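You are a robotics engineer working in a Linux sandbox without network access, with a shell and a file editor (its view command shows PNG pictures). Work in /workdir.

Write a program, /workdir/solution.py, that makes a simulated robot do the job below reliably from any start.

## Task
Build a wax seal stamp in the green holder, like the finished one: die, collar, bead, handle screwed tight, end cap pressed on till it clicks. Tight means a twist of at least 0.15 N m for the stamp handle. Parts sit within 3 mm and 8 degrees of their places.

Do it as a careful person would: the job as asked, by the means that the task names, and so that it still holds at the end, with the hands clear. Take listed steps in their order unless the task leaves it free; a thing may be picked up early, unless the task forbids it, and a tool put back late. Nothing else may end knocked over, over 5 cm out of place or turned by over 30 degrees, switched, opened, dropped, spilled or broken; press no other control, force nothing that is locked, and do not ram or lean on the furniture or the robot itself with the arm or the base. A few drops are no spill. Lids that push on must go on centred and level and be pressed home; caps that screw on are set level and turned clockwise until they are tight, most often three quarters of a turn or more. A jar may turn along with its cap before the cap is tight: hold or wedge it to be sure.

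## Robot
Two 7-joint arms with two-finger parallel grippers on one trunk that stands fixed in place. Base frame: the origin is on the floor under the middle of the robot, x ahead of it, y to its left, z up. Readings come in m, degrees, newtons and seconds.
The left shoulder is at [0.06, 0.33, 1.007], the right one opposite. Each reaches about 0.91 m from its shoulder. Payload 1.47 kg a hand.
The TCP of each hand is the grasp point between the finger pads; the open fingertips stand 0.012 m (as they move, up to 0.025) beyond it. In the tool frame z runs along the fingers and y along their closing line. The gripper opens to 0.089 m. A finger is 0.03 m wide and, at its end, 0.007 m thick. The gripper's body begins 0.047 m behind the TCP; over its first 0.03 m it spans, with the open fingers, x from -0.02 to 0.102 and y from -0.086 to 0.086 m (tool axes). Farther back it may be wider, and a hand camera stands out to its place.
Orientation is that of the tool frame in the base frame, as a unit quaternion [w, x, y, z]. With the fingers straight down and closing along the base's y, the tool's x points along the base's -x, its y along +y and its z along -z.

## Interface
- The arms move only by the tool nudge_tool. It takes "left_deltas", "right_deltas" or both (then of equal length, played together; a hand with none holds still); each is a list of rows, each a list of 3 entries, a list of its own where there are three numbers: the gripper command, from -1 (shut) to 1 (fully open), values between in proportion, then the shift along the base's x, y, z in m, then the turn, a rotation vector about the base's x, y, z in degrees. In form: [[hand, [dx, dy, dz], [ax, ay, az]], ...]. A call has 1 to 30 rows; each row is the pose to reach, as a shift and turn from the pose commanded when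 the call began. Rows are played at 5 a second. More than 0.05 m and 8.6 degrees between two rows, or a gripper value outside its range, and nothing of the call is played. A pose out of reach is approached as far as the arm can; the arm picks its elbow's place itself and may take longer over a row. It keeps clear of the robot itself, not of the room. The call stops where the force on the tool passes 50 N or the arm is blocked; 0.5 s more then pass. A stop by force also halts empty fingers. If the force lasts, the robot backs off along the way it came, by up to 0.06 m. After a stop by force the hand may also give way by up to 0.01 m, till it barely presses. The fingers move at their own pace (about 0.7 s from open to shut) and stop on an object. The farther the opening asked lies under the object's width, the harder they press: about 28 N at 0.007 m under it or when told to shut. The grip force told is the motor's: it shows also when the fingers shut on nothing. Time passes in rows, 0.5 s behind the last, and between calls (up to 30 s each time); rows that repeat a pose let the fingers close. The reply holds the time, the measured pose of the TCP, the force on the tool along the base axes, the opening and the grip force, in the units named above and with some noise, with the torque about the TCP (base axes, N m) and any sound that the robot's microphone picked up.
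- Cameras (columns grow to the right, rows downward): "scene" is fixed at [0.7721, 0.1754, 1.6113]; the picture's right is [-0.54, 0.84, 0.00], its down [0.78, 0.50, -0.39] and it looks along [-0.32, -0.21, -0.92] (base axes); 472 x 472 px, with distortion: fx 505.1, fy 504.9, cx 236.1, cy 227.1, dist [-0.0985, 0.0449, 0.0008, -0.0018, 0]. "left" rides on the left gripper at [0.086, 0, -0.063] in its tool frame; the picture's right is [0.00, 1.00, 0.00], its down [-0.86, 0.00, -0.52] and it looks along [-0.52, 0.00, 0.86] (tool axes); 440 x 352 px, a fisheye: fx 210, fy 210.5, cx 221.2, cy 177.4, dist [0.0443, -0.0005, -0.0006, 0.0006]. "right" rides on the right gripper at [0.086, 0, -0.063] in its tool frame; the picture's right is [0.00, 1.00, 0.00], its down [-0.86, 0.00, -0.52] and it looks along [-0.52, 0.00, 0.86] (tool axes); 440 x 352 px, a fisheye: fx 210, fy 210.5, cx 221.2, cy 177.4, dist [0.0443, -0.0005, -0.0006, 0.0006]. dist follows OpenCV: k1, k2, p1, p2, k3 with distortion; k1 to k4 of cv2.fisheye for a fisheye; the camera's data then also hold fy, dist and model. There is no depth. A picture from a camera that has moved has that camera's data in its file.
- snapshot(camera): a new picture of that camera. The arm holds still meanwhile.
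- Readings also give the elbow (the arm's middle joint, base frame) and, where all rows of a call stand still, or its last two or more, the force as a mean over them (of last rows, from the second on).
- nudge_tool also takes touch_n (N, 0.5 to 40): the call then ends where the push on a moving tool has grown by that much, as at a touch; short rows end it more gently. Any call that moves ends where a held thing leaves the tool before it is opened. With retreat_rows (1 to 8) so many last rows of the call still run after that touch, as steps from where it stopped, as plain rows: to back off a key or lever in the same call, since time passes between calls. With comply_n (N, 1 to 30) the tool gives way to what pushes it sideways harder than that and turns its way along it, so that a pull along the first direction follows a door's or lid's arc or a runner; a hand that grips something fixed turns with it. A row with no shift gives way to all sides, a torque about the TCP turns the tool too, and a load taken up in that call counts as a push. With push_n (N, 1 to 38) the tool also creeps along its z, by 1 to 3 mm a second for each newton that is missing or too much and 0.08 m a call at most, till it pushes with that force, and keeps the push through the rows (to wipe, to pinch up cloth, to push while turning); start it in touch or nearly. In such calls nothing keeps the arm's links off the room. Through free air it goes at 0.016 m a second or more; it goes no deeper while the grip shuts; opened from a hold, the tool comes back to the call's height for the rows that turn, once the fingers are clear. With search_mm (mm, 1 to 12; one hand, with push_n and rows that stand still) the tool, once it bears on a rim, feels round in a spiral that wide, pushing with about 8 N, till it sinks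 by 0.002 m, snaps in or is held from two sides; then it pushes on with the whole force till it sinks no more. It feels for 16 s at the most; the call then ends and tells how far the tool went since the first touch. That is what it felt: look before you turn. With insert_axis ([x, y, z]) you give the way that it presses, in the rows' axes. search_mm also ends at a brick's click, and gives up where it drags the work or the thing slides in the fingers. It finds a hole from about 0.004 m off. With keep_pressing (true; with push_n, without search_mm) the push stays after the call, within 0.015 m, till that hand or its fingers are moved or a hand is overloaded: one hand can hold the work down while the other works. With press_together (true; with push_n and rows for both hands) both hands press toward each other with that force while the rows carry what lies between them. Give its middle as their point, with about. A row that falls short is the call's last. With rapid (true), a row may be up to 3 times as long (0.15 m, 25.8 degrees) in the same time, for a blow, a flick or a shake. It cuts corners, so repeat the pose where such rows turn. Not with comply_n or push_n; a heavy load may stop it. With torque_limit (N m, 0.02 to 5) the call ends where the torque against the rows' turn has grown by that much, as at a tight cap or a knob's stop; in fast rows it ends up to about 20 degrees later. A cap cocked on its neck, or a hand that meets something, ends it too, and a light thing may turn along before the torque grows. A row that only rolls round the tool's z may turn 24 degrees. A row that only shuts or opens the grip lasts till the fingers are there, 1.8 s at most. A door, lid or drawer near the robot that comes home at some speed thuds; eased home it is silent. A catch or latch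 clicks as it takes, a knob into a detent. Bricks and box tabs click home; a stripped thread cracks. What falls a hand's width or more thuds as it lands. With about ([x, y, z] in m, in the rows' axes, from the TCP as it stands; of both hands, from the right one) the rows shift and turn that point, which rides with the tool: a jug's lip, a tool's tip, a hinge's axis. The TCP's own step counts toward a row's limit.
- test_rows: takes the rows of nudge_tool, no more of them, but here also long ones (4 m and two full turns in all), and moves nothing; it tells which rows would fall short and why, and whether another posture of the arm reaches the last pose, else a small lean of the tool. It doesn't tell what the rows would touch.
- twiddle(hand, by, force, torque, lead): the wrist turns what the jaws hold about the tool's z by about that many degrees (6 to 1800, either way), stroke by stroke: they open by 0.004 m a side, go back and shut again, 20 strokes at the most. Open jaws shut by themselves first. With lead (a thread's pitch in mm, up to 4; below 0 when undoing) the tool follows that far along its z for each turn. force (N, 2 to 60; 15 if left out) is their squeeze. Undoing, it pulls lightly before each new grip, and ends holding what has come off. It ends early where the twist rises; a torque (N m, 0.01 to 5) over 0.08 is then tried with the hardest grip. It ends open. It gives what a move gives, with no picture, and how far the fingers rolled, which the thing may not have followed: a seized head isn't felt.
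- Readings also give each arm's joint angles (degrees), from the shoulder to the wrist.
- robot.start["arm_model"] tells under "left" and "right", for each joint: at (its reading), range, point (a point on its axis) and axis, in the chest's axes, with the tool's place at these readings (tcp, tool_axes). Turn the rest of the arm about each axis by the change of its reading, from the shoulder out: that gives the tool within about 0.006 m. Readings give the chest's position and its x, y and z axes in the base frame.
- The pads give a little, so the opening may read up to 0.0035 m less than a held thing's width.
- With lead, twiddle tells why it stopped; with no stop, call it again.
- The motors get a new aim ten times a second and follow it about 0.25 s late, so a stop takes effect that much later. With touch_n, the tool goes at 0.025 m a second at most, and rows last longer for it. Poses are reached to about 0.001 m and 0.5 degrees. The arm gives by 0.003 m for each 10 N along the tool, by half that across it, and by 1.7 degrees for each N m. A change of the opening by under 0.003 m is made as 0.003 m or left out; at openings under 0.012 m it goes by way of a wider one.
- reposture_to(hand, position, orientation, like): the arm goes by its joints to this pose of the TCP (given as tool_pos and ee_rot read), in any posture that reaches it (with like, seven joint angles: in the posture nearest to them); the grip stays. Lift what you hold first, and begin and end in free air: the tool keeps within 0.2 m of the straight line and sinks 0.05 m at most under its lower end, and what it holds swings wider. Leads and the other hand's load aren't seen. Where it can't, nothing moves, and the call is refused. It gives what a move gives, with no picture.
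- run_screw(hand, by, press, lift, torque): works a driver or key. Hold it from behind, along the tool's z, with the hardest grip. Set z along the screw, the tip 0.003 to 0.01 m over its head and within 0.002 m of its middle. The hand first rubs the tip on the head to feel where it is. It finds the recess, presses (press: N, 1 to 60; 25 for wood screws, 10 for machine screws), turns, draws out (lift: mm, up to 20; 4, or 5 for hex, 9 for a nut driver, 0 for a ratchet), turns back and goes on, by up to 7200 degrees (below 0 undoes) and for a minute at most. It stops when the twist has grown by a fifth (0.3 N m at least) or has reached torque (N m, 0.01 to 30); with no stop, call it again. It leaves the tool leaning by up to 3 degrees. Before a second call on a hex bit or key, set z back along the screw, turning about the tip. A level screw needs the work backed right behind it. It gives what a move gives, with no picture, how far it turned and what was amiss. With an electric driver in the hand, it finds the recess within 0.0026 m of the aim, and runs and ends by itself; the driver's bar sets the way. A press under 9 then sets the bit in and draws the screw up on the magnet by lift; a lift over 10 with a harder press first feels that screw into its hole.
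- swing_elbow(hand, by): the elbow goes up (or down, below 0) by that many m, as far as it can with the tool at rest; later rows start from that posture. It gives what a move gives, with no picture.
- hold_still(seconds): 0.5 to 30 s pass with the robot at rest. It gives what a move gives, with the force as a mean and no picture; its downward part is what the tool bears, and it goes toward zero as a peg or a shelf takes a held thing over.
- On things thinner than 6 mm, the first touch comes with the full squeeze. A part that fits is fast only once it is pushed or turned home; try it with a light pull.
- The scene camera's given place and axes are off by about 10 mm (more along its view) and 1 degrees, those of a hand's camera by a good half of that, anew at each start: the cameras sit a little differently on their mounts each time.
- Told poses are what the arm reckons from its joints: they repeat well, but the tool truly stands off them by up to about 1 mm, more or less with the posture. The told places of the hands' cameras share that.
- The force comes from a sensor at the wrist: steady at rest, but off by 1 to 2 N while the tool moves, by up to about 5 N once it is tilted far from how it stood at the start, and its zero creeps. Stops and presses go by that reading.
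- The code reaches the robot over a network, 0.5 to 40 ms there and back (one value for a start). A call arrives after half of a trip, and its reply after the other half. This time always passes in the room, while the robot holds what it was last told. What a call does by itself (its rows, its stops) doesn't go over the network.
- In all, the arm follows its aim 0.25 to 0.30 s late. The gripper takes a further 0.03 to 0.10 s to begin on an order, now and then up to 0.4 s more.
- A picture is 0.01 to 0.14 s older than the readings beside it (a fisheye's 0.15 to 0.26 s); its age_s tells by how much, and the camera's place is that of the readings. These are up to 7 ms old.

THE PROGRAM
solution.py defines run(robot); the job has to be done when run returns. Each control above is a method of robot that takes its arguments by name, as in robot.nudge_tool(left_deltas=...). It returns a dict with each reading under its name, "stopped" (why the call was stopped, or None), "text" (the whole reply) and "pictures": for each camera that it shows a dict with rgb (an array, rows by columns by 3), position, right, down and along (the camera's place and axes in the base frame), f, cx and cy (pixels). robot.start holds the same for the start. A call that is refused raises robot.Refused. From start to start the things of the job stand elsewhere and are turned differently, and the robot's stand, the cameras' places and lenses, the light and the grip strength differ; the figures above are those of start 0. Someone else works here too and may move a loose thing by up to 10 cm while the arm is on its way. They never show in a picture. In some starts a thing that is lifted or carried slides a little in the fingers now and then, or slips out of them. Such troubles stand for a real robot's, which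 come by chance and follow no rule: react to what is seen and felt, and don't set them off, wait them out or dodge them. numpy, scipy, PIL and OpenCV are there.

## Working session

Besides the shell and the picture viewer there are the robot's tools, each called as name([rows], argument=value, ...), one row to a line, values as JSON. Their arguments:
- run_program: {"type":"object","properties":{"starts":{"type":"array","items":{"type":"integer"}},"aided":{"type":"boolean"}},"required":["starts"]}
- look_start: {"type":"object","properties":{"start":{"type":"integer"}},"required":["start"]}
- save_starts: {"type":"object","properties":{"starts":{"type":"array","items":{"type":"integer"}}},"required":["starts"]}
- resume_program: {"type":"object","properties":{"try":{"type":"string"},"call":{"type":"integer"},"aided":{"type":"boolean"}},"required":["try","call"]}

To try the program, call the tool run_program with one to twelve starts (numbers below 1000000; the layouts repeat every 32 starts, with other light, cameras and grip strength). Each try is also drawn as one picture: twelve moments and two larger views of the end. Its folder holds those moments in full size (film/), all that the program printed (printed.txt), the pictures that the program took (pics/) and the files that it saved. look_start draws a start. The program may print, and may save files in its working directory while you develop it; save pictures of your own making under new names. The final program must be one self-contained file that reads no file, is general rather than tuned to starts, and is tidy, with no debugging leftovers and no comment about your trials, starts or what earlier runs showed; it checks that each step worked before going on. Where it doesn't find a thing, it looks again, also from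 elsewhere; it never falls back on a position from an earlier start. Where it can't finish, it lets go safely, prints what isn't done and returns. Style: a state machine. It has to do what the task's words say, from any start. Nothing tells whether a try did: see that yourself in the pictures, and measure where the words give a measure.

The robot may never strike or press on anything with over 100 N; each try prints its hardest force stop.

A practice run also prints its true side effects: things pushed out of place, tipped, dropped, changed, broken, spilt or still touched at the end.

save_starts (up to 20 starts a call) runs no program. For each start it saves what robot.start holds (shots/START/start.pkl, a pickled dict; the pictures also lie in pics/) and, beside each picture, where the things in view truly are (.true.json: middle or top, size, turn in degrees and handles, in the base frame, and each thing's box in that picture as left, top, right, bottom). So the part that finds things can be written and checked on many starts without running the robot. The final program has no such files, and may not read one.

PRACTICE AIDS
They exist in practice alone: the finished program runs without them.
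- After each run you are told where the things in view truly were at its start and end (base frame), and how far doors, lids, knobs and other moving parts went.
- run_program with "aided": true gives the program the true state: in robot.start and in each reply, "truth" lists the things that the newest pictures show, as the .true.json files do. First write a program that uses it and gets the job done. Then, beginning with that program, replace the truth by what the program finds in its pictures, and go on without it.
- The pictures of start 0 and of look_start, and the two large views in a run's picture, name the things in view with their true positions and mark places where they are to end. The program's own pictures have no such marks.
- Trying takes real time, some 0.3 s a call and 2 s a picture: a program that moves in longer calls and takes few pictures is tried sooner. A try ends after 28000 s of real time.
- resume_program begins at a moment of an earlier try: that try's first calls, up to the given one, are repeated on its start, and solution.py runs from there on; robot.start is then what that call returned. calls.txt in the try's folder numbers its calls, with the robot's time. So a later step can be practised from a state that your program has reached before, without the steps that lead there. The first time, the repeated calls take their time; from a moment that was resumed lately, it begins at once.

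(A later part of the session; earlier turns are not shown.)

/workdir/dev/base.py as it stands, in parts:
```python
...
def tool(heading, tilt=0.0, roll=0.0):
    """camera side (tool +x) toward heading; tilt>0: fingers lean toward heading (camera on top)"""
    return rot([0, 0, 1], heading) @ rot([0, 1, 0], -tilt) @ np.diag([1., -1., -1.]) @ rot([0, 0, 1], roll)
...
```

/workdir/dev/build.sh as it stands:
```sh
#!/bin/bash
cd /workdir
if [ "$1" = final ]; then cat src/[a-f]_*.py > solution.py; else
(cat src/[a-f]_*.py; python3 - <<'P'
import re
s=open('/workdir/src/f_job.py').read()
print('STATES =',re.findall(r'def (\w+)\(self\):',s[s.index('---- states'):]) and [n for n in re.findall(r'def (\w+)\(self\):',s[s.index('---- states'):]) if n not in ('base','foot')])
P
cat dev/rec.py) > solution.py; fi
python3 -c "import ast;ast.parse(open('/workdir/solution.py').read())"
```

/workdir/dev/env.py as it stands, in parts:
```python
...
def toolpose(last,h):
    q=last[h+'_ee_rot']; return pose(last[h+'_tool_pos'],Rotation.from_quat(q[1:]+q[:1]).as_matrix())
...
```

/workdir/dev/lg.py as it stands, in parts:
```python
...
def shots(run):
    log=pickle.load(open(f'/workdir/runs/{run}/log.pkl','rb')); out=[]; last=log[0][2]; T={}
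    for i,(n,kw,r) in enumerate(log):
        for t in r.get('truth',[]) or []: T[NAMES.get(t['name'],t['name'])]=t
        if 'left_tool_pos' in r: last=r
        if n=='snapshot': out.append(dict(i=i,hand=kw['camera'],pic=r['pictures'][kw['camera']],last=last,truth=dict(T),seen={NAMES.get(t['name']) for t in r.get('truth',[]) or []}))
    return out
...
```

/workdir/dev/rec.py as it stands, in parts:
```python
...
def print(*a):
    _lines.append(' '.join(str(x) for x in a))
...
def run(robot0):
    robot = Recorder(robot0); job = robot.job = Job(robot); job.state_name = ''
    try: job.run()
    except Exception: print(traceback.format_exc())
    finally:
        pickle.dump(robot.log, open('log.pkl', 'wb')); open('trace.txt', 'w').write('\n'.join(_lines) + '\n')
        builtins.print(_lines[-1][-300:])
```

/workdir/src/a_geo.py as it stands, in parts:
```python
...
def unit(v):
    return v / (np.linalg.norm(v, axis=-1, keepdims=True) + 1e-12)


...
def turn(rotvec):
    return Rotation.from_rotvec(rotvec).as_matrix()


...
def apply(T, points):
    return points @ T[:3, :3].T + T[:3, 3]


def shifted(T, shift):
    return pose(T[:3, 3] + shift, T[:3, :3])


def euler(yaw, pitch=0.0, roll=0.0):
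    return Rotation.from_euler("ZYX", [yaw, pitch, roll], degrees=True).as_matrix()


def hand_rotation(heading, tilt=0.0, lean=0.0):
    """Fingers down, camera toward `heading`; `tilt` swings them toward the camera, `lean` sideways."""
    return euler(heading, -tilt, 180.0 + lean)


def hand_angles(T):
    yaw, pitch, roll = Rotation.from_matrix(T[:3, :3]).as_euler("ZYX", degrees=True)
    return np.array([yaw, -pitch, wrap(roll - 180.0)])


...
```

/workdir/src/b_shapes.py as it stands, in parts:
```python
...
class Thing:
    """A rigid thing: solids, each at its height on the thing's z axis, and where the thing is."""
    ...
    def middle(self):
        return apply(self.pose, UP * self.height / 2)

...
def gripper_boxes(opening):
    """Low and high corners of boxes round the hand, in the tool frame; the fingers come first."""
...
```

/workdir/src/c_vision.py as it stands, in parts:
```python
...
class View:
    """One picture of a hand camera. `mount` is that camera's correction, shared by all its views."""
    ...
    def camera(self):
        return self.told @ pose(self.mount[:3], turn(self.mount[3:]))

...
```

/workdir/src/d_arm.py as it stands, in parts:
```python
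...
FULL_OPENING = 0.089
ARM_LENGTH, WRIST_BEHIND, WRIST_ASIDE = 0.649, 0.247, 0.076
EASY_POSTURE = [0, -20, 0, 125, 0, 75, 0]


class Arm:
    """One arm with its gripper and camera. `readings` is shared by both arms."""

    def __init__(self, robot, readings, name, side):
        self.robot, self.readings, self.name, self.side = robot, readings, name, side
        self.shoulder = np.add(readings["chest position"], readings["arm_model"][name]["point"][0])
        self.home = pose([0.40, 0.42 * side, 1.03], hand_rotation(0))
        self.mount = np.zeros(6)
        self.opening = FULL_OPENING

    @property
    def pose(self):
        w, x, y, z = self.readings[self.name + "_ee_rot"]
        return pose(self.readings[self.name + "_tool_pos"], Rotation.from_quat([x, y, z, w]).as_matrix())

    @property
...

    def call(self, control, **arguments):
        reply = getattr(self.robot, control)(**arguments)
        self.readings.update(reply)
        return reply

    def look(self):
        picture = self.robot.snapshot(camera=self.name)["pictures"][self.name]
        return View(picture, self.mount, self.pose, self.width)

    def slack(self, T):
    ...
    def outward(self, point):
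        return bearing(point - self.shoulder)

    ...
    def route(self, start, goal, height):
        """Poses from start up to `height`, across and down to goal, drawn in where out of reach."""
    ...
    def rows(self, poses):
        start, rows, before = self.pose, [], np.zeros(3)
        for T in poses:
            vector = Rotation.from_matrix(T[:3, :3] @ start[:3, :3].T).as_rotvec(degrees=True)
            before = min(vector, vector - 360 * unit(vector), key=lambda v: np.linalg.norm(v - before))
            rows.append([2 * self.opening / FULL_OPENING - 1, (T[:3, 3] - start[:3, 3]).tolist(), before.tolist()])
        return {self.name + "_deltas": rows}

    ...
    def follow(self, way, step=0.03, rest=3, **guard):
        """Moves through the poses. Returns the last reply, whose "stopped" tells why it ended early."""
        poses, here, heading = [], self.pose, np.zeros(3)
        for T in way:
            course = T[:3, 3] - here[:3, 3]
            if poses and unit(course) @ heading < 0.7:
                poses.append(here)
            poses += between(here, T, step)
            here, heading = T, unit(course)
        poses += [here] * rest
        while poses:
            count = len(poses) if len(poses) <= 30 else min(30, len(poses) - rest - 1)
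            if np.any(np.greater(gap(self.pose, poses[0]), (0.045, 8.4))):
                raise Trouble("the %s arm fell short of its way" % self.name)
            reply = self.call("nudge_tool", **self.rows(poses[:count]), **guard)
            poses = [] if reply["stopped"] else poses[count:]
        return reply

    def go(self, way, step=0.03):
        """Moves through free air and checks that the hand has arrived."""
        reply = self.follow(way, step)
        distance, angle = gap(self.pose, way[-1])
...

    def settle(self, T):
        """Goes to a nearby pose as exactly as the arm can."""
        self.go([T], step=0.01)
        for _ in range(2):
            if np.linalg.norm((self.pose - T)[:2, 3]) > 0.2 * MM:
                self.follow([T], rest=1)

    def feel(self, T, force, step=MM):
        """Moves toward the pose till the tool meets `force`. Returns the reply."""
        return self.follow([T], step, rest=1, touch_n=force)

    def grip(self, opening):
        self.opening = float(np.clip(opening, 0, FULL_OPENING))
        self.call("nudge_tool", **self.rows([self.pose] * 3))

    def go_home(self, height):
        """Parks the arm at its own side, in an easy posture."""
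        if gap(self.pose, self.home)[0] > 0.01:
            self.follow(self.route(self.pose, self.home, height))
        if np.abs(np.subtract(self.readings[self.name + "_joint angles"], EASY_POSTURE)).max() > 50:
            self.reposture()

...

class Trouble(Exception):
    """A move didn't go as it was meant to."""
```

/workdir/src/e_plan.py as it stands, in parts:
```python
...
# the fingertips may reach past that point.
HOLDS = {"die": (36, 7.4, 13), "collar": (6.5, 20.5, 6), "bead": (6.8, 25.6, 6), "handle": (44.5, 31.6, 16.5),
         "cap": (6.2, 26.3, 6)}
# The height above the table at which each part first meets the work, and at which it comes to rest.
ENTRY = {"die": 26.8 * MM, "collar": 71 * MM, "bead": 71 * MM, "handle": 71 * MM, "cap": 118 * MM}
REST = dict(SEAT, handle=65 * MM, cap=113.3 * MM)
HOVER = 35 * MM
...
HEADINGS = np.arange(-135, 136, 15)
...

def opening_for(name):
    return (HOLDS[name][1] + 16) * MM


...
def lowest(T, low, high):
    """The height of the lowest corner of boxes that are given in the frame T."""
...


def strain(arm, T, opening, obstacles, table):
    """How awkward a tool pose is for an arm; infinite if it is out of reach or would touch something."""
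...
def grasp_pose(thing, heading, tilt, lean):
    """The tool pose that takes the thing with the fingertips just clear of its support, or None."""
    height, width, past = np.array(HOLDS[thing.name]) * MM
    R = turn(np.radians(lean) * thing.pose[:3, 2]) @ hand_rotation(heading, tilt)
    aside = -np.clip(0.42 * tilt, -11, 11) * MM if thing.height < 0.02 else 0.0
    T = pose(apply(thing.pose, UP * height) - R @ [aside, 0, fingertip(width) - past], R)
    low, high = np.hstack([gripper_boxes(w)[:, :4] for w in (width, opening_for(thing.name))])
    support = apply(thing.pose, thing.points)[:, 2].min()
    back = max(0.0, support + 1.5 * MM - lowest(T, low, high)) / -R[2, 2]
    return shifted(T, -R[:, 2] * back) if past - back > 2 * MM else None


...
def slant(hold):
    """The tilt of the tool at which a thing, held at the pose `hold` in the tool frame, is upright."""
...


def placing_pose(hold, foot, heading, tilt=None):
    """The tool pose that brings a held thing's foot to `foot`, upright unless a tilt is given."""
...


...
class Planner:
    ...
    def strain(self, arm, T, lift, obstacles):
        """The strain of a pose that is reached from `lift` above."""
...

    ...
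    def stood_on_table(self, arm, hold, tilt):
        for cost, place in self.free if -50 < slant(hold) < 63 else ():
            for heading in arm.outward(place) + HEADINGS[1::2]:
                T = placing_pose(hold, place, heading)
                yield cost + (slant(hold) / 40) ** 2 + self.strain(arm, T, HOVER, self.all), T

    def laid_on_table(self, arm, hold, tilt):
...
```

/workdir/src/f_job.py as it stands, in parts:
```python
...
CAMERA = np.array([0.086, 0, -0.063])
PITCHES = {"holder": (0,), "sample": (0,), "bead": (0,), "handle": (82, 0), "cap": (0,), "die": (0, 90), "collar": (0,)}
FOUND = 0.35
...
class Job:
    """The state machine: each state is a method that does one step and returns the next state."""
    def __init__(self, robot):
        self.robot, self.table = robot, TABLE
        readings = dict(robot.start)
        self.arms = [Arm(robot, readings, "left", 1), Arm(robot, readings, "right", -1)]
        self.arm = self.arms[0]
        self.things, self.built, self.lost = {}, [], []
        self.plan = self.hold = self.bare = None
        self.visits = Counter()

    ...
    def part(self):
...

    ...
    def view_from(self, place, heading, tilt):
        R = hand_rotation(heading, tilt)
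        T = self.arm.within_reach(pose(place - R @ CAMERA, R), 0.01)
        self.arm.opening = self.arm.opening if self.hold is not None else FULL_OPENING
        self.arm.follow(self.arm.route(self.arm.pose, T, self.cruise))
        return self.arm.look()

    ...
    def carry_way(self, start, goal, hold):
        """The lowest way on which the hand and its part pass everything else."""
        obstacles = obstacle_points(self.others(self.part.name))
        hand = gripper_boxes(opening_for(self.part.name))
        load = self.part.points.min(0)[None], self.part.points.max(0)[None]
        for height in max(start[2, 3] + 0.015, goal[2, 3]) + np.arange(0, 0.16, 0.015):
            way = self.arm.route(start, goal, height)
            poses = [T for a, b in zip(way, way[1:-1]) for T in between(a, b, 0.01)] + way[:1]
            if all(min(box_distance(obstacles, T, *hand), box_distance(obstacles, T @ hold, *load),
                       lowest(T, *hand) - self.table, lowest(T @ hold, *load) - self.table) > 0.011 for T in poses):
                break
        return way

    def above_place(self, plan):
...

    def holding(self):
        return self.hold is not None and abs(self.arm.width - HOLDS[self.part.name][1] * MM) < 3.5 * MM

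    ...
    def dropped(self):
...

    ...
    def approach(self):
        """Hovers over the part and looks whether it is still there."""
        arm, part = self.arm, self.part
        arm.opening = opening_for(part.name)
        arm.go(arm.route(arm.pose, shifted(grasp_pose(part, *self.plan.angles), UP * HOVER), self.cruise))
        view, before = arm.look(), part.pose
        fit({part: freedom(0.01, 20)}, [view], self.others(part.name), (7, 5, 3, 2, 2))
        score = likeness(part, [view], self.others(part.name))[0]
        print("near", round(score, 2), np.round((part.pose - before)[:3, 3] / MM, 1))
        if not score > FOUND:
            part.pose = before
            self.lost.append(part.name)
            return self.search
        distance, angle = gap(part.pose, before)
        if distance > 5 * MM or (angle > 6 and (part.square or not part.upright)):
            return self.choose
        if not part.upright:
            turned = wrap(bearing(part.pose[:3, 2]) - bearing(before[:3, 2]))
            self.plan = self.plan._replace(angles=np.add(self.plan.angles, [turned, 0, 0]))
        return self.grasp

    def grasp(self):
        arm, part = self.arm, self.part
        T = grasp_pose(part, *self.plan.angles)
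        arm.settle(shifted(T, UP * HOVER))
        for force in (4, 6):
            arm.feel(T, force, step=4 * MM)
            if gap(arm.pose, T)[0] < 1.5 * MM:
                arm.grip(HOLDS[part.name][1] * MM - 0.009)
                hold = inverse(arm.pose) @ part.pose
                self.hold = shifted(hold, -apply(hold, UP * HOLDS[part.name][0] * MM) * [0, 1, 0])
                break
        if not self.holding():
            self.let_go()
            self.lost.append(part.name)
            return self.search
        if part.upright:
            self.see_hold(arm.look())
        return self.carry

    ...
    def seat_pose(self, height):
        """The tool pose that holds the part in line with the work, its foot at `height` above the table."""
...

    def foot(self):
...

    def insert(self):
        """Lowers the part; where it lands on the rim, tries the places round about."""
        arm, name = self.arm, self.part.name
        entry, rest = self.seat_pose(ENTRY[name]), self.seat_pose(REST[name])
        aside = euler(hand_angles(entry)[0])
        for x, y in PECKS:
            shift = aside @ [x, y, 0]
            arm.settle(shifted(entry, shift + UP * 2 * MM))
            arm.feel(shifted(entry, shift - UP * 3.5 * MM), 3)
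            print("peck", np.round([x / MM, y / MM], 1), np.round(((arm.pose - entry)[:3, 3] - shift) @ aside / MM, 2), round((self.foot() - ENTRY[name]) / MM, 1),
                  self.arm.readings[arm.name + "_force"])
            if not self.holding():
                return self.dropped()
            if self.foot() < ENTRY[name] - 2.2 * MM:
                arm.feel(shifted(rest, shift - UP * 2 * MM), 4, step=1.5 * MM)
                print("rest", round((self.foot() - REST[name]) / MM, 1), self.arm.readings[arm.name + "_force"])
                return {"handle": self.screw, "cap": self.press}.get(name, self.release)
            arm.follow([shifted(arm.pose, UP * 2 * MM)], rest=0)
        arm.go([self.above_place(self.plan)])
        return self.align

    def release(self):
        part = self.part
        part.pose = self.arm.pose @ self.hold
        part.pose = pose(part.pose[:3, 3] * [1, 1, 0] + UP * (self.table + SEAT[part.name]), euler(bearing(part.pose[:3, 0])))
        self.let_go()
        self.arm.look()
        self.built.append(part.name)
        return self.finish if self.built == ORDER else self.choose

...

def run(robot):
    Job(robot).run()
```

```bash
cd /workdir/dev; cat > t9.py <<'E'
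from env import *
for run in ('013_start0','012_start1'):
  S=shots(run)
  for k,x in enumerate(S[:24]):
    h=x['hand']; tool=toolpose(x['last'],h)
    d=(x['pic']['position']-apply(tool,np.array([.086,0,-.063])))*1e3
    print(k,h,'base',d,'tool',d@tool[:3,:3],'pos',tool[:3,3],hand_angles(tool).round())
E
python3 t9.py
```

```text
0 left base [-0.39  1.1   0.14] tool [-0.34 -1.1  -0.24] pos [0.56 0.2  0.96] [ 0. 15. -0.]
1 left base [-0.06  1.23  0.61] tool [ 1.32 -0.27 -0.27] pos [0.65 0.15 0.95] [80. 15.  0.]
2 left base [-0.01  1.05  0.09] tool [-0.19 -1.03 -0.08] pos [0.66 0.14 0.95] [-10.  -0.   0.]
3 left base [-0.27  0.72  0.18] tool [-0.68  0.14 -0.37] pos [0.62 0.09 0.96] [-80.  15.   0.]
4 left base [0.03 1.06 0.46] tool [ 0.03 -1.01 -0.57] pos [0.54 0.09 0.95] [-20.  40.   0.]
5 right base [ 1.09 -0.2   0.29] tool [1.13 0.2  0.01] pos [ 0.56 -0.2   0.96] [-0. 15.  0.]
6 right base [ 0.92 -0.6   0.4 ] tool [ 0.83 -0.8  -0.19] pos [ 0.65 -0.15  0.95] [-80.  15.  -0.]
7 right base [ 1.07 -0.48  0.39] tool [ 0.97  0.66 -0.4 ] pos [ 0.66 -0.14  0.95] [10. -0.  0.]
8 right base [ 0.67 -0.32  0.28] tool [-0.12  0.71 -0.32] pos [ 0.62 -0.09  0.96] [80. 15. -0.]
9 right base [ 0.72 -0.42  0.45] tool [ 0.69  0.64 -0.  ] pos [ 0.54 -0.09  0.95] [20. 40. -0.]
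10 left base [-0.3   1.23  0.74] tool [-0.26 -1.24 -0.74] pos [0.62 0.2  0.84] [ 2. -0.  0.]
11 left base [-0.1   0.93  0.34] tool [-0.07 -0.93 -0.34] pos [0.62 0.2  0.81] [ 2. -0.  0.]
12 left base [-0.4   0.64  0.35] tool [-0.75 -0.06 -0.35] pos [0.57 0.09 0.85] [-53.   0.  -0.]
13 left base [0.03 0.67 0.35] tool [-0.54 -0.4  -0.35] pos [0.57 0.09 0.88] [-56.  -0.  -0.]
14 left base [0.01 0.71 0.02] tool [-0.19 -0.69 -0.03] pos [0.67 0.16 0.82] [-16.  -0.  -0.]
15 left base [-0.    0.85  0.19] tool [-0.23 -0.82 -0.2 ] pos [0.67 0.16 0.79] [-16.  -0.  -0.]
16 left base [-0.17  0.83  0.14] tool [-0.62 -0.46 -0.38] pos [0.61 0.15 0.92] [-46.  20.   0.]
17 left base [-0.31  1.12  0.37] tool [ 0.1  -1.16 -0.36] pos [0.62 0.19 0.92] [14. 20. -0.]
18 left base [-0.04  0.61  0.23] tool [-0.1  -0.56 -0.33] pos [0.84 0.05 0.83] [-20.  30.  -0.]
19 left base [-0.13  0.92  0.29] tool [-0.64 -0.5  -0.54] pos [0.78 0.05 0.92] [-50.  20.  -0.]
20 left base [-0.28  0.76  0.41] tool [ 0.01 -0.8  -0.43] pos [0.79 0.09 0.92] [11. 20.  0.]
21 left base [-0.11  0.56  0.23] tool [-0.43 -0.19 -0.4 ] pos [ 0.72 -0.06  0.92] [-59.  20.   0.]
22 left base [-0.1   1.02  0.62] tool [ 0.13 -1.02 -0.61] pos [ 0.74 -0.03  0.92] [ 1. 20. -0.]
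23 right base [ 1.09 -0.29  0.43] tool [1.07 0.56 0.03] pos [ 0.65 -0.17  0.83] [15. 25. -0.]
0 left base [ 0.84 -0.04  0.37] tool [ 0.9   0.04 -0.14] pos [0.56 0.2  0.96] [-0. 15. -0.]
1 left base [1.   0.13 0.35] tool [ 0.38  0.96 -0.26] pos [0.65 0.15 0.95] [80. 15. -0.]
2 left base [0.97 0.09 0.58] tool [ 1.05 -0.41  0.13] pos [0.54 0.09 0.95] [-19.  40.  -0.]
3 left base [0.93 0.12 0.68] tool [ 0.22 -0.94 -0.64] pos [0.62 0.09 0.96] [-80.  15.   0.]
4 left base [1.1  0.04 0.23] tool [ 1.07 -0.24 -0.23] pos [0.67 0.13 0.95] [-10.  -0.  -0.]
5 left base [1.01 0.11 0.7 ] tool [ 0.9  -0.79 -0.28] pos [0.67 0.13 0.94] [-45.  30.   0.]
6 left base [ 1.29 -0.21  0.57] tool [ 0.85  1.06 -0.43] pos [0.55 0.05 0.94] [45. 10. -0.]
7 left base [ 0.94 -0.18  0.29] tool [-0.02 -0.94 -0.32] pos [0.64 0.17 0.94] [-110.   25.    0.]
8 left base [1.1  0.08 0.5 ] tool [ 1.2  -0.07  0.01] pos [0.63 0.3  0.95] [ 0. 25. -0.]
9 left base [ 1.26 -0.32  0.13] tool [ 1.23 -0.17  0.42] pos [0.73 0.07 0.85] [-22.  25.   0.]
10 left base [ 1.3  -0.43  0.45] tool [ 1.37  0.08 -0.45] pos [0.61 0.18 0.85] [-15.  -0.  -0.]
11 left base [ 0.91 -0.34  0.34] tool [ 0.97 -0.08 -0.34] pos [0.68 0.03 0.86] [-26.  -0.   0.]
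12 right base [-0.66 -0.84  0.47] tool [-0.52  0.84 -0.62] pos [ 0.56 -0.2   0.96] [-0. 15. -0.]
13 right base [-0.91 -1.14  0.87] tool [ 1.16  1.09 -0.59] pos [ 0.65 -0.15  0.95] [-80.  15.  -0.]
14 right base [-0.53 -0.58  0.63] tool [-0.12  0.36 -0.93] pos [ 0.54 -0.09  0.95] [20. 40. -0.]
15 right base [-0.7  -0.67  0.35] tool [-0.67 -0.57 -0.54] pos [ 0.62 -0.09  0.96] [80. 15. -0.]
16 right base [-0.44 -0.55  0.29] tool [-0.53  0.46 -0.29] pos [ 0.68 -0.14  0.95] [10.  0.  0.]
17 right base [-0.57 -0.63  0.63] tool [-0.43  0.05 -0.97] pos [ 0.67 -0.13  0.94] [45. 30.  0.]
18 right base [-0.85 -0.7   0.4 ] tool [-0.04  1.09 -0.41] pos [ 0.55 -0.05  0.94] [-45.  10.  -0.]
19 right base [-0.77 -0.66  0.61] tool [-0.07 -0.96 -0.7 ] pos [ 0.64 -0.17  0.94] [110.  25.   0.]
20 right base [-0.34 -0.84  0.5 ] tool [-0.09  0.84 -0.6 ] pos [ 0.63 -0.3   0.95] [-0. 25.  0.]
21 right base [-0.5  -0.66  0.1 ] tool [ 0.18  0.81 -0.1 ] pos [ 0.69 -0.1   0.86] [-50.  -0.   0.]
22 right base [-0.72 -0.8   0.41] tool [-0.95  0.5  -0.41] pos [ 0.69 -0.1   0.85] [21. -0.  0.]
23 right base [-0.58 -0.79  0.42] tool [-0.78 -0.59 -0.42] pos [ 0.69 -0.1   0.85] [90. -0. -0.]
```

```bash
cd /workdir; python3 - <<'E'
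import re
p='src/d_arm.py'; s=open(p).read()
s=s.replace('''EASY_POSTURE = [0, -20, 0, 125, 0, 75, 0]
''','''EASY_POSTURE = [0, -20, 0, 125, 0, 75, 0]
CAMERA = np.array([0.086, 0, -0.063])


class Trouble(Exception):
    """A step didn't go as it was meant to."""
''')
s=s[:s.rindex('\n\nclass Trouble')]
s=s.replace('''        self.mount = np.zeros(6)
        self.opening = FULL_OPENING
''','''        self.mount, self.offset = np.zeros(6), np.zeros(3)
        self.opening, self.commanded = FULL_OPENING, self.pose
''')
s=s.replace('''        w, x, y, z = self.readings[self.name + "_ee_rot"]
        return pose(self.readings[self.name + "_tool_pos"], Rotation.from_quat([x, y, z, w]).as_matrix())
''','''        """The measured tool pose, shifted to agree with the told place of the camera."""
        w, x, y, z = self.readings[self.name + "_ee_rot"]
        return pose(self.offset + self.readings[self.name + "_tool_pos"], Rotation.from_quat([x, y, z, w]).as_matrix())
''')
s=s.replace('''    def call(self, control, **arguments):
        reply = getattr(self.robot, control)(**arguments)
        self.readings.update(reply)
        return reply
''','''    def call(self, control, goal=None, **arguments):
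        """Runs a control that moves the arm, and keeps track of the pose that is then commanded."""
        reply = getattr(self.robot, control)(**arguments)
        self.readings.update(reply)
        arrived = goal is not None and not reply["stopped"] and np.less(gap(self.pose, goal), (2 * MM, 1)).all()
        self.commanded = goal if arrived else self.pose
        return reply
''')
s=s.replace('''        return View(picture, self.mount, self.pose, self.width)
''','''        change = picture["position"] - apply(self.pose, CAMERA)
        self.offset, self.commanded = self.offset + change, shifted(self.commanded, change)
        return View(picture, self.mount, self.pose, self.width)
''')
s=s.replace("start, rows, before = self.pose, [], np.zeros(3)","start, rows, before = self.commanded, [], np.zeros(3)")
s=s.replace("poses, here, heading = [], self.pose, np.zeros(3)","poses, here, heading = [], self.commanded, np.zeros(3)")
s=s.replace("gap(self.pose, poses[0])","gap(self.commanded, poses[0])")
s=s.replace('reply = self.call("nudge_tool", **self.rows(poses[:count]), **guard)','reply = self.call("nudge_tool", poses[count - 1], **self.rows(poses[:count]), **guard)')
a=s.index('    def settle'); b=s.index('    def feel')
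s=s[:a]+s[b:]
s=s.replace('''self.call("nudge_tool", **self.rows([self.pose] * 3))''','''self.follow([self.commanded], rest=2)''')
open(p,'w').write(s)
E
python3 - <<'E'
import sys; sys.path.insert(0,'/workdir/dev')
from lg import *
S=shots('013_start0'); print(S[16]['truth']['collar']); print(S[16]['truth']['handle'])
E
grep -n "search_mm" -r dev/e*.py | head; grep -rh "felt\|since the first" runs/00*/printed.txt runs/01[01]*/printed.txt | head -5 | cut -c1-400
```

```text
{'name': 'stamp collar', 'centre': [0.658, 0.179, 0.77], 'size': [0.021, 0.021, 0.012], 'yaw': -142.0, 'tilt': 90, 'foot_top_z': [0.756, 0.783]}
{'name': 'stamp handle', 'centre': [0.584, -0.114, 0.775], 'size': [0.032, 0.032, 0.058], 'yaw': -77.0, 'tilt': 82, 'foot_top_z': [0.755, 0.795]}
dev/e3.py:40:    P('search', L.rows([[L.g, [0, 0, 0], [0, 0, 0]]] * 3, push_n=8, search_mm=4)); rec('die', L)
dev/e3.py:53:    P('search', L.rows([[L.g, [0, 0, 0], [0, 0, 0]]] * 3, push_n=8, search_mm=4)); rec('collar', L)
dev/e3.py:71:    P('search', L.rows([[L.g, [0, 0, 0], [0, 0, 0]]] * 3, push_n=8, search_mm=4, insert_axis=[0, 0, -1])); rec('bead', L)
dev/e6.py:37:            P('search', L.rows(still(L), push_n=8, search_mm=4, insert_axis=[0, 0, -1])); rec(n, L)
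search tool_pos: [0.5787, 0.0945, 0.8115] | force: [-5.1, 0.8, 8.5] | mean force: [-0.22, -0.18, 8.05] | wrist_torque: [0.11, 0.05, 0.02] | grip_width: 0.0148 | grasp_force: 0.1 | the left tool went since the first touch: [0.0034, 0.0083, 0.0]
search tool_pos: [0.5691, 0.0864, 0.812] | force: [7.9, -2.1, 7.3] | mean force: [0.43, -0.33, 7.57] | wrist_torque: [0.08, -0.14, 0.04] | grip_width: 0.0192 | grasp_force: 28.0 | the left tool went since the first touch: [-0.0057, 0.0007, 0.0003]
search tool_pos: [0.575, 0.0843, 0.8218] | force: [0.7, 0.8, 7.9] | mean force: [-0.31, -0.08, 7.84] | wrist_torque: [0.0, -0.05, -0.01] | grip_width: 0.0256 | grasp_force: 23.4 | the left tool went since the first touch: [-0.0006, -0.0012, -0.0004]
search clock: 44.1 | tool_pos: [0.5718, 0.0855, 0.8122] | force: [-12.0, 6.1, 9.9] | mean force: [-1.36, -0.89, 6.91] | wrist_torque: [0.05, 0.16, 0.16] | grip_width: 0.0248 | grasp_force: 23.8 | the left tool went since the first touch: [-0.0017, 0.0002, -0.0001]
search clock: 71.6 | tool_pos: [0.571, 0.0876, 0.8218] | force: [-0.1, 0.0, 0.9] | mean force: [-0.1, 0.07, 5.11] | wrist_torque: [0.02, 0.03, 0.01] | grip_width: 0.0189 | grasp_force: 27.9 | the left tool went since the first touch: [-0.0036, 0.001, -0.0359] | stopped in row 3 (left hand): it sank and bears again, or is held from two sides; the commanded pose is now the measured one
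```

```bash
cd /workdir; python3 - <<'E'
import pickle,glob,re,collections
C=collections.Counter()
for f in glob.glob('runs/*/log.pkl'):
    try: log=pickle.load(open(f,'rb'))
    except Exception as e: continue
    for e in log:
        if len(e)==3 and isinstance(e[2],dict):
            r=e[2]
            for k in r:
                if not k.startswith(('left_','right_','chest')): C['key '+k]+=1
            if r.get('stopped'): C[re.sub(r'[\d.]+','N',r['stopped'])[:260]]+=1
            t=r.get('text','')
            for l in t.split('\n'):
                if 'short' in l or 'reach' in l: C[e[0]+' | '+re.sub(r'[\d.]+','N',l)[:200]]+=1
for k,v in C.most_common(): print(v,k)
E
```

```text
722 key stopped
722 key text
722 key truth
624 key pictures
474 key clock
243 key taken
239 key left joints allow a turn about the tool's z of
206 key right joints allow a turn about the tool's z of
39 key job
9 key arm_model
5 key every row is in reach
5 test_rows | every row is in reach
4 stopped in row N (left hand): the force on the tool changed by as much as was asked; the commanded pose now lies on the row's line, as far along as the tool got
2 key stopped in row 5 (left hand)
1 key stopped in row 6 (left hand)
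1 key stopped in row 7 (left hand)
1 key stopped in row 4 (left hand)
1 stopped in row N (left hand): the held thing left the tool; the commanded pose is now the measured one
```

```bash
cd /workdir; python3 - <<'E'
p='src/d_arm.py'; s=open(p).read()
s=s.replace('''        return self.follow([T], step, rest=1, touch_n=force)
''','''        course = unit((T - self.commanded)[:3, 3])
        reply = self.follow([T], step, rest=1, touch_n=force)
        if "row's line" in (reply["stopped"] or ""):
            self.commanded = shifted(T, course * (course @ (self.pose - T)[:3, 3]))
        return reply
''')
s=s.replace("self.route(self.pose, self.home, height)","self.route(self.commanded, self.home, height)")
open(p,'w').write(s)

p='src/e_plan.py'; s=open(p).read()
s=s.replace('''HOLDS = {"die": (36, 7.4, 13), "collar": (6.5, 20.5, 6), "bead": (6.8, 25.6, 6), "handle": (44.5, 31.6, 16.5),
         "cap": (6.2, 26.3, 6)}
''','''HOLDS = {"die": (36, 7.4, 13), "collar": (6.5, 20.5, 6), "bead": (6.8, 25.6, 6), "handle": (44.5, 31.6, 16.5),
         "cap": (6.2, 26.3, 6)}
LYING_DIE_HOLD = (6.3, 24.2, 6)
''')
s=s.replace('''def opening_for(name):
    return (HOLDS[name][1] + 16) * MM
''','''def hold_on(thing):
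    return np.array(LYING_DIE_HOLD if thing.name == "die" and not thing.upright else HOLDS[thing.name]) * MM


def opening_for(thing):
    return hold_on(thing)[1] + 16 * MM
''')
s=s.replace('''    height, width, past = np.array(HOLDS[thing.name]) * MM
    R = turn(np.radians(lean) * thing.pose[:3, 2]) @ hand_rotation(heading, tilt)
    aside = -np.clip(0.42 * tilt, -11, 11) * MM if thing.height < 0.02 else 0.0
''','''    height, width, past = hold_on(thing)
    R = turn(np.radians(lean) * thing.pose[:3, 2]) @ hand_rotation(heading, tilt)
    aside = -np.clip(0.42 * tilt + (0 if thing.upright else 6), -11, 11) * MM if height < 0.01 else 0.0
''')
s=s.replace("opening_for(thing.name)","opening_for(thing)")
s=s.replace('''        for cost, place in self.free if -50 < slant(hold) < 63 else ():
            for heading in arm.outward(place) + HEADINGS[1::2]:
                T = placing_pose(hold, place, heading)
                yield cost + (slant(hold) / 40) ** 2 + self.strain(arm, T, HOVER, self.all), T
''','''        """Stands the thing up; a squat one is let go leaning, and drops onto its foot by itself."""
        wanted = slant(hold)
        tilt = np.clip(wanted, -50, 62) if self.thing.name == "handle" else np.clip(wanted, -30, 52)
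        for cost, place in self.free if abs(wanted - tilt) <= (0 if self.thing.name == "handle" else 40) else ():
            for heading in arm.outward(place) + HEADINGS[1::2]:
                T = self.touching(hold, place, heading, tilt)
                yield cost + (tilt / 40) ** 2 + self.strain(arm, T, HOVER, self.all), T

    def touching(self, hold, place, heading, tilt):
        """The tool pose at which the held thing, or else a fingertip, meets the table at `place`."""
        T = placing_pose(hold, place, heading, tilt)
        fingers = gripper_boxes(hold_on(self.thing)[1])[:, :4]
        return shifted(T, UP * (self.table - min(apply(T @ hold, self.thing.points)[:, 2].min(), lowest(T, *fingers))))
''')
open(p,'w').write(s)

p='src/f_job.py'; s=open(p).read()
s=s.replace('CAMERA = np.array([0.086, 0, -0.063])\n','')
s=s.replace('''"bead": (0,), "handle": (82, 0), "cap": (0,), "die": (0, 90), "collar": (0,)}''','''"bead": (0,), "handle": (82, 0), "cap": (0,), "die": (0, 90), "collar": (0,)}''')
s=s.replace("self.arm.route(self.arm.pose, T, self.cruise)","self.arm.route(self.arm.commanded, T, self.cruise)")
s=s.replace("hand = gripper_boxes(opening_for(self.part.name))","hand = gripper_boxes(opening_for(self.part))")
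s=s.replace("abs(self.arm.width - HOLDS[self.part.name][1] * MM) < 3.5 * MM","abs(self.arm.width - self.width) < 3.5 * MM")
s=s.replace("self.plan = self.hold = self.bare = None","self.plan = self.hold = self.width = self.bare = None")
s=s.replace("arm.opening = opening_for(part.name)","arm.opening = opening_for(part)")
s=s.replace('''        arm.settle(shifted(T, UP * HOVER))
''','''        height, self.width, _ = hold_on(part)
        arm.go([shifted(T, UP * (HOVER - 5 * MM))])
''')
s=s.replace("arm.grip(HOLDS[part.name][1] * MM - 0.009)","arm.grip(self.width - 0.009)")
s=s.replace("-apply(hold, UP * HOLDS[part.name][0] * MM) * [0, 1, 0]","-apply(hold, UP * height) * [0, 1, 0]")
a=s.index('    def insert(self)'); b=s.index('    def release(self)')
s=s[:a]+'''    def insert(self):
        """Lowers the part; where it lands on the rim, feels for the way in."""
        arm, name = self.arm, self.part.name
        entry, rest = self.seat_pose(ENTRY[name]), self.seat_pose(REST[name])
        arm.go([shifted(entry, UP * 0.008)])
        print("   above", np.round((arm.pose - entry)[:2, 3] / MM, 2))
        arm.feel(shifted(rest, -UP * 2 * MM), 5, step=1.5 * MM)
        print("   first", np.round((arm.pose - entry)[:2, 3] / MM, 2), "entry", round((self.foot() - ENTRY[name]) / MM, 1), "rest", round((self.foot() - REST[name]) / MM, 1))
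        if self.holding() and self.foot() > REST[name] + 1.5 * MM:
            reply = arm.follow([arm.commanded], rest=2, push_n=8, search_mm=4, insert_axis=[0, 0, -1])
            print("   search", np.round((arm.pose - entry)[:2, 3] / MM, 2), "rest", round((self.foot() - REST[name]) / MM, 1), reply[arm.name + "_force"])
        if not self.holding():
            return self.dropped()
        if self.foot() > (REST[name] + ENTRY[name]) / 2:
            arm.go([self.above_place(self.plan)])
            return self.align
        return {"handle": self.screw, "cap": self.press}.get(name, self.release)

'''+s[b:]
a=s.index('PECKS = '); b=s.index('def run(robot)')
s=s[:a]+s[b:]
open(p,'w').write(s)
E
cat >> dev/rec.py <<'E'
def _truth_thing(n, t):
    th = Thing(n); c = np.array(t['centre'])
    R = euler(t['yaw'], t['tilt']); th.pose = pose(c - R @ UP * th.height / 2, R)
    return th
_dropped = Job.dropped
def _drop(self):
    n = self.part.name; print('DROP', n, 'hand at', self.arm.pose[:3, 3].round(3), 'from', self.part.middle.round(3))
    r = _dropped(self)
    if self.robot.truth:
        self.state_name = 'search'
        place = self.part.middle * [1, 1, 0] + UP * (self.table + 0.25); out = self.arm.outward(place)
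        for aside, turned in ((-0.05, -30), (0.05, 30)): self.view_from(place + aside * euler(out)[:, 1], out + turned, 20)
        t = self.robot.truth[n]; print('   fell', t)
        place = np.array(t['centre']) * [1, 1, 0] + UP * (self.table + 0.17); out = self.arm.outward(place)
        for turned in (-50, 0, 50): self.view_from(place + 0.04 * euler(out + turned)[:, 0], out + turned, 10)
        if t['tilt'] > 20 and t['tilt'] < 170 and n != 'handle' or t['tilt'] >= 170 and n == 'cap': raise KeyboardInterrupt
    return r
Job.dropped = _drop
E
sed -i 's/    except Exception: print(traceback.format_exc())/    except KeyboardInterrupt: print("ABORT")\n    except Exception: print(traceback.format_exc())/' dev/rec.py
sed -i "s/^def mkview(x,M): .*/def mkview(x,M):\n    T=toolpose(x['last'],x['hand']); T[:3,3]=x['pic']['position']-T[:3,:3]@CAMERA\n    return View(x['pic'],M[x['hand']],T,x['last'][x['hand']+'_grip_width'])/" dev/env.py
dev/build.sh
```

```text
(no output)
```

run_program(starts=[1,2,3,4], aided=true)

```text
start 1: the program ran to its end; ended at 536 s after 238 calls; force stops 0; side effects: none; picture: runs/015_start1/film.png
truly, at the start (base frame, m): die holder middle [0.691, -0.096, 0.773], turned 67.0 degrees; square bee die middle [0.69, -0.186, 0.784], turned -4.0 degrees; stamp collar middle [0.735, 0.062, 0.766], turned 43.0 degrees; porcelain bead middle [0.61, 0.177, 0.766], turned 165.0 degrees; stamp handle middle [0.621, -0.249, 0.775], turned 140.0 degrees; brass end cap middle [0.678, 0.033, 0.766], turned -95.0 degrees; finished seal stamp middle [0.69, -0.265, 0.811], turned -100.0 degrees
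truly, at the end (base frame, m): die holder middle [0.691, -0.097, 0.773], turned 67.0 degrees; square bee die middle [0.69, -0.098, 0.806], turned -23.0 degrees; stamp collar middle [0.691, -0.098, 0.801], turned 32.0 degrees; porcelain bead middle [0.691, -0.098, 0.813], turned 142.0 degrees; stamp handle middle [0.621, -0.359, 0.789], turned 16.0 degrees; brass end cap middle [0.678, 0.033, 0.766], turned -95.0 degrees; finished seal stamp middle [0.69, -0.265, 0.811], turned -100.0 degrees
truly, parts that move: red diamond book cover turns from 0 (shut) to 178 (open) degrees: -0 at the start, -0 to -0 on the way, -0 at the end; top check of the blue pad turns from 0 (shut) to 170 (open) degrees: -0 at the start, -0 to -0 on the way, -0 at the end; top check of the purple pad turns from 0 (shut) to 170 (open) degrees: -0 at the start, -0 to -0 on the way, -0 at the end; black album cover turns from 0 (shut) to 178 (open) degrees: -0 at the start, -0 to -0 on the way, -0 at the end
Not done: handle, cap

start 2: the program ran to its end; ended at 387 s after 130 calls; force stops 0; side effects: none; picture: runs/015_start2/film.png
truly, at the start (base frame, m): die holder middle [0.64, 0.057, 0.773], turned 113.0 degrees; square bee die middle [0.631, 0.191, 0.784], turned 125.0 degrees; stamp collar middle [0.746, 0.203, 0.766], turned -93.0 degrees; porcelain bead middle [0.706, 0.254, 0.766], turned -84.0 degrees; stamp handle middle [0.639, -0.18, 0.775], turned 116.0 degrees; brass end cap middle [0.753, -0.008, 0.766], turned 20.0 degrees; finished seal stamp middle [0.69, -0.115, 0.811], turned -100.0 degrees
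truly, at the end (base frame, m): die holder middle [0.64, 0.057, 0.773], turned 112.0 degrees; square bee die middle [0.64, 0.058, 0.806], turned 112.0 degrees; stamp collar middle [0.64, 0.058, 0.801], turned -108.0 degrees; porcelain bead middle [0.64, 0.058, 0.813], turned -103.0 degrees; stamp handle middle [0.64, 0.058, 0.849], turned -173.0 degrees; brass end cap middle [0.64, 0.058, 0.878], turned 25.0 degrees
truly, parts that move: black album cover turns from 0 (shut) to 178 (open) degrees: -0 at the start, -0 to -0 on the way, -0 at the end; top check of the blue pad turns from 0 (shut) to 170 (open) degrees: -0 at the start, -0 to -0 on the way, -0 at the end; top check of the purple pad turns from 0 (shut) to 170 (open) degrees: -0 at the start, -0 to -0 on the way, -0 at the end
The stamp is built.

start 3: the program ran to its end; ended at 391 s after 123 calls; force stops 0; side effects: none; picture: runs/015_start3/film.png
truly, at the start (base frame, m): die holder middle [0.665, 0.036, 0.773], turned 173.0 degrees; square bee die middle [0.657, 0.26, 0.784], turned -177.0 degrees; stamp collar middle [0.712, 0.241, 0.766], turned -174.0 degrees; porcelain bead middle [0.78, 0.027, 0.766], turned 76.0 degrees; stamp handle middle [0.563, 0.186, 0.775], turned -140.0 degrees; brass end cap middle [0.635, 0.157, 0.766], turned 34.0 degrees; finished seal stamp middle [0.69, -0.115, 0.811], turned -100.0 degrees
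truly, at the end (base frame, m): die holder middle [0.665, 0.036, 0.773], turned 173.0 degrees; square bee die middle [0.666, 0.035, 0.806], turned 173.0 degrees; stamp collar middle [0.666, 0.036, 0.801], turned 179.0 degrees; porcelain bead middle [0.666, 0.036, 0.813], turned 73.0 degrees; stamp handle middle [0.666, 0.035, 0.849], turned 133.0 degrees; brass end cap middle [0.666, 0.035, 0.878], turned 28.0 degrees
truly, parts that move: black album cover turns from 0 (shut) to 178 (open) degrees: -0 at the start, -0 to -0 on the way, -0 at the end; top check of the blue pad turns from 0 (shut) to 170 (open) degrees: -0 at the start, -0 to -0 on the way, -0 at the end; top check of the purple pad turns from 0 (shut) to 170 (open) degrees: -0 at the start, -0 to -0 on the way, -0 at the end; red diamond book cover turns from 0 (shut) to 178 (open) degrees: -0 at the start, -0 to -0 on the way, -0 at the end
The stamp is built.

start 4: the program ran to its end; ended at 418 s after 126 calls; force stops 0; side effects: none; picture: runs/015_start4/film.png
truly, at the start (base frame, m): die holder middle [0.66, 0.046, 0.773], turned -136.0 degrees; square bee die middle [0.715, -0.108, 0.784], turned -168.0 degrees; stamp collar middle [0.575, -0.287, 0.766], turned -165.0 degrees; porcelain bead middle [0.641, -0.087, 0.766], turned -102.0 degrees; stamp handle middle [0.545, -0.067, 0.775], turned 136.0 degrees; brass end cap middle [0.634, -0.159, 0.766], turned 105.0 degrees; finished seal stamp middle [0.64, -0.315, 0.811], turned -100.0 degrees
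truly, at the end (base frame, m): die holder middle [0.66, 0.044, 0.773], turned -138.0 degrees; square bee die middle [0.66, 0.044, 0.806], turned -137.0 degrees; stamp collar middle [0.659, 0.044, 0.801], turned -160.0 degrees; porcelain bead middle [0.66, 0.044, 0.813], turned -104.0 degrees; stamp handle middle [0.66, 0.044, 0.849], turned -169.0 degrees; brass end cap middle [0.66, 0.044, 0.878], turned 119.0 degrees; finished seal stamp middle [0.64, -0.315, 0.811], turned -100.0 degrees
truly, parts that move: red diamond book cover turns from 0 (shut) to 178 (open) degrees: -0 at the start, -0 to -0 on the way, -0 at the end; top check of the blue pad turns from 0 (shut) to 170 (open) degrees: -0 at the start, -0 to -0 on the way, -0 at the end; top check of the purple pad turns from 0 (shut) to 170 (open) degrees: -0 at the start, -0 to -0 on the way, -0 at the end
The stamp is built.
```

```bash
cd /workdir; cut -c1-170 runs/015_start1/trace.txt | head -150
```

```text
[0 0s] survey
find holder 0.69
find sample 0.68
find bead 0.88
find handle 0.88
find cap 0.94
find die 0.74
find collar 0.99
[23 56s] choose
die right mount [58.  0.  0.] [39. -0.  0.]
[24 56s] approach
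   pic 26 true-believed [ 0.1  0.2 -0.5] tilt 0 yaw -4.0
near 0.87 [ 0.1 -0.4  0. ]
[26 73s] grasp
   pic 30 true-believed [ 0.3  0.3 -0.5] tilt 0 yaw -4.0
hold [-0.34  1.27  0.  ] 0.1 [0.5]
[30 78s] carry
[31 82s] align
   pic 32 true-believed [ 0.3  1.  -0.6] tilt 0 yaw -23.0
hold [-0.07  0.05  0.  ] 1.6 [0.57]
base [ 0.12 -0.35  0.  ] [1.]
[32 82s] insert
   above [0.16 0.37]
   first [ 0.16 -0.23] entry -2.0 rest 2.8
   search [ 0.16 -3.43] rest -0.8 [0.2, 11.9, 5.5]
[35 103s] release
   pic 38 true-believed [-0.2  1.6 -0.5] tilt 0 yaw -24.0
[38 108s] choose
collar left mount [-22.  15.   0.] [-34.  15.   0.]
[40 113s] approach
   pic 42 true-believed [0.5 1.  0. ] tilt 0 yaw 43.0
near 0.99 [ 2.1 -0.7  0. ]
[42 119s] grasp
   pic 46 true-believed [-1.6  0.7 -0. ] tilt 0 yaw 44.0
hold [-0.54  0.78 -0.14] 0.0 [0.71]
[46 125s] carry
[47 130s] align
   pic 48 true-believed [-0.6  0.9 -0. ] tilt 0 yaw 32.0
hold [-0.08 -0.27 -0.02] 0.0 [0.35]
base [0.52 0.68 0.  ] [0.62]
[48 130s] insert
   above [-0.37  0.18]
   first [0.03 0.38] entry -36.3 rest 0.1
[51 139s] release
   pic 54 true-believed [-0.6  0.7  0.4] tilt 0 yaw 32.0
[54 142s] choose
bead right mount [43.  8.  0.] [20.  8.  0.]
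[56 149s] approach
   pic 59 true-believed [ 0.5 -0.  -0.5] tilt 0 yaw 165.0
near 1.0 [ 0.7 -0.2  0. ]
[59 157s] grasp
   pic 63 true-believed [0.5 0.4 0.5] tilt 0 yaw 165.0
hold [-0.18  0.76 -0.02] 0.0 [0.85]
[63 162s] carry
[64 168s] align
   pic 65 true-believed [0.8 1.9 0.1] tilt 0 yaw 143.0
hold [0.16 0.26 0.02] 0.0 [0.92]
base [-4.56 -0.73  0.  ] [0.6]
[66 169s] align
   pic 67 true-believed [-0.3  1.3  0.4] tilt 0 yaw 143.0
hold [-0.07 -0.1  -0.01] 0.0 [0.94]
base [3.2  1.05 0.  ] [0.9]
[68 171s] align
   pic 69 true-believed [0.2 0.9 0.6] tilt 0 yaw 143.0
hold [-0.03  0.11 -0.  ] 0.0 [0.93]
base [-3.34 -1.22  0.  ] [0.58]
[70 172s] align
   pic 71 true-believed [-0.4  1.9 -0. ] tilt 0 yaw 143.0
hold [ 0.   -0.15  0.  ] 0.0 [0.94]
base [3.29 1.17 0.  ] [0.9]
[72 174s] align
   pic 73 true-believed [0.1 0.9 0.2] tilt 0 yaw 143.0
hold [-0.02  0.05 -0.  ] 0.0 [0.92]
base [-3.17 -1.01  0.  ] [0.48]
[74 175s] align
   pic 75 true-believed [-0.   0.6  0.1] tilt 0 yaw 143.0
hold [0.03 0.11 0.  ] 0.0 [0.93]
base [2.9  0.96 0.  ] [0.87]
[76 177s] align
   pic 77 true-believed [-0.   0.7  1. ] tilt 0 yaw 142.0
hold [ 0.31 -0.03  0.04] 0.0 [0.93]
base [-2.97 -0.76  0.  ] [0.59]
[78 178s] align
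   pic 79 true-believed [-0.   1.8 -0.6] tilt 0 yaw 142.0
hold [-0.03 -0.16 -0.  ] 0.0 [0.93]
base [3.19 0.58 0.  ] [0.89]
[80 180s] align
   pic 81 true-believed [-0.1  1.1 -0.2] tilt 0 yaw 142.0
hold [-0.02  0.11 -0.  ] 0.0 [0.93]
base [-3.   -0.67  0.  ] [0.63]
[82 181s] align
   pic 83 true-believed [-0.3  1.5  0.1] tilt 0 yaw 142.0
hold [ 0.05 -0.    0.01] 0.0 [0.94]
base [2.86 0.37 0.  ] [0.88]
[83 181s] insert
   above [ 0.13 -0.49]
   first [ 0.53 -0.09] entry -24.2 rest -0.0
[85 188s] release
   pic 88 true-believed [ 0.4  1.2 -0.3] tilt 0 yaw 142.0
[88 191s] choose
handle right lay [-40.  30.   0.] [-33.  30.   0.]
[89 191s] approach
   pic 91 true-believed [0.1 0.2 0.7] tilt 82 yaw 140.0
near 0.84 [-1.2 -0.2  0. ]
[91 197s] grasp
[94 203s] carry
[95 206s] set_down
   pic 96 true-believed [1.2 0.8 0.2] tilt 82 yaw 125.0
[99 214s] choose
handle right stand [-33. -30.   0.] [-3. 52.  0.]
[100 214s] approach
   pic 102 true-believed [ 4.4  7.7 -0.4] tilt 82 yaw 71.0
near 0.72 [2.8 5.6 0. ]
[102 219s] choose
handle right stand [-31. -30.   0.] [-3. 52.  0.]
[103 219s] approach
   pic 105 true-believed [ 0.9  1.1 -0.4] tilt 82 yaw 71.0
near 0.76 [-0.6  0.1  0. ]
[105 224s] grasp
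[108 229s] carry
[109 234s] set_down
   pic 110 true-believed [ 0.7  0.5 -0.4] tilt 0 yaw 141.0
[113 242s] choose
handle right mount [-3.  0.  0.] [20. -0.  0.]
[114 242s] approach
   pic 116 true-believed [0.7 1.  0. ] tilt 0 yaw 141.0
near 0.93 [ 0.4 -0.3  0. ]
[116 247s] grasp
   pic 120 true-believed [ 0.3  0.3 -0. ] tilt 1 yaw 142.0
hold [-0.41  1.19  0.01] 0.0 [0.8]
[120 252s] carry
[121 258s] align
   pic 122 true-believed [-0.5  1.  -4.3] tilt 0 yaw 166.0
hold [ 3.31 -0.27  0.  ] 0.1 [0.67]
base [-2.92 -0.22  0.  ] [0.58]
[123 260s] align
   pic 124 true-believed [-2.9 -0.7 -3.8] tilt 0 yaw 166.0
hold [-0.01 -0.18  0.  ] 0.1 [0.71]
base [ 2.55 -0.67  0.  ] [0.38]
[124 260s] insert
   above [-0.79  0.04]
   first [-0.39  0.24] entry 3.9 rest 9.9
   search [-3.29 -0.76] rest 8.6 [-0.4, -0.9, 8.8]
Trouble: the right arm fell short
[128 282s] recover
[132 292s] search
find handle 0.89
[136 301s] choose
handle right stand [266.  40.   0.] [-63. -42.   0.]
[137 301s] approach
```

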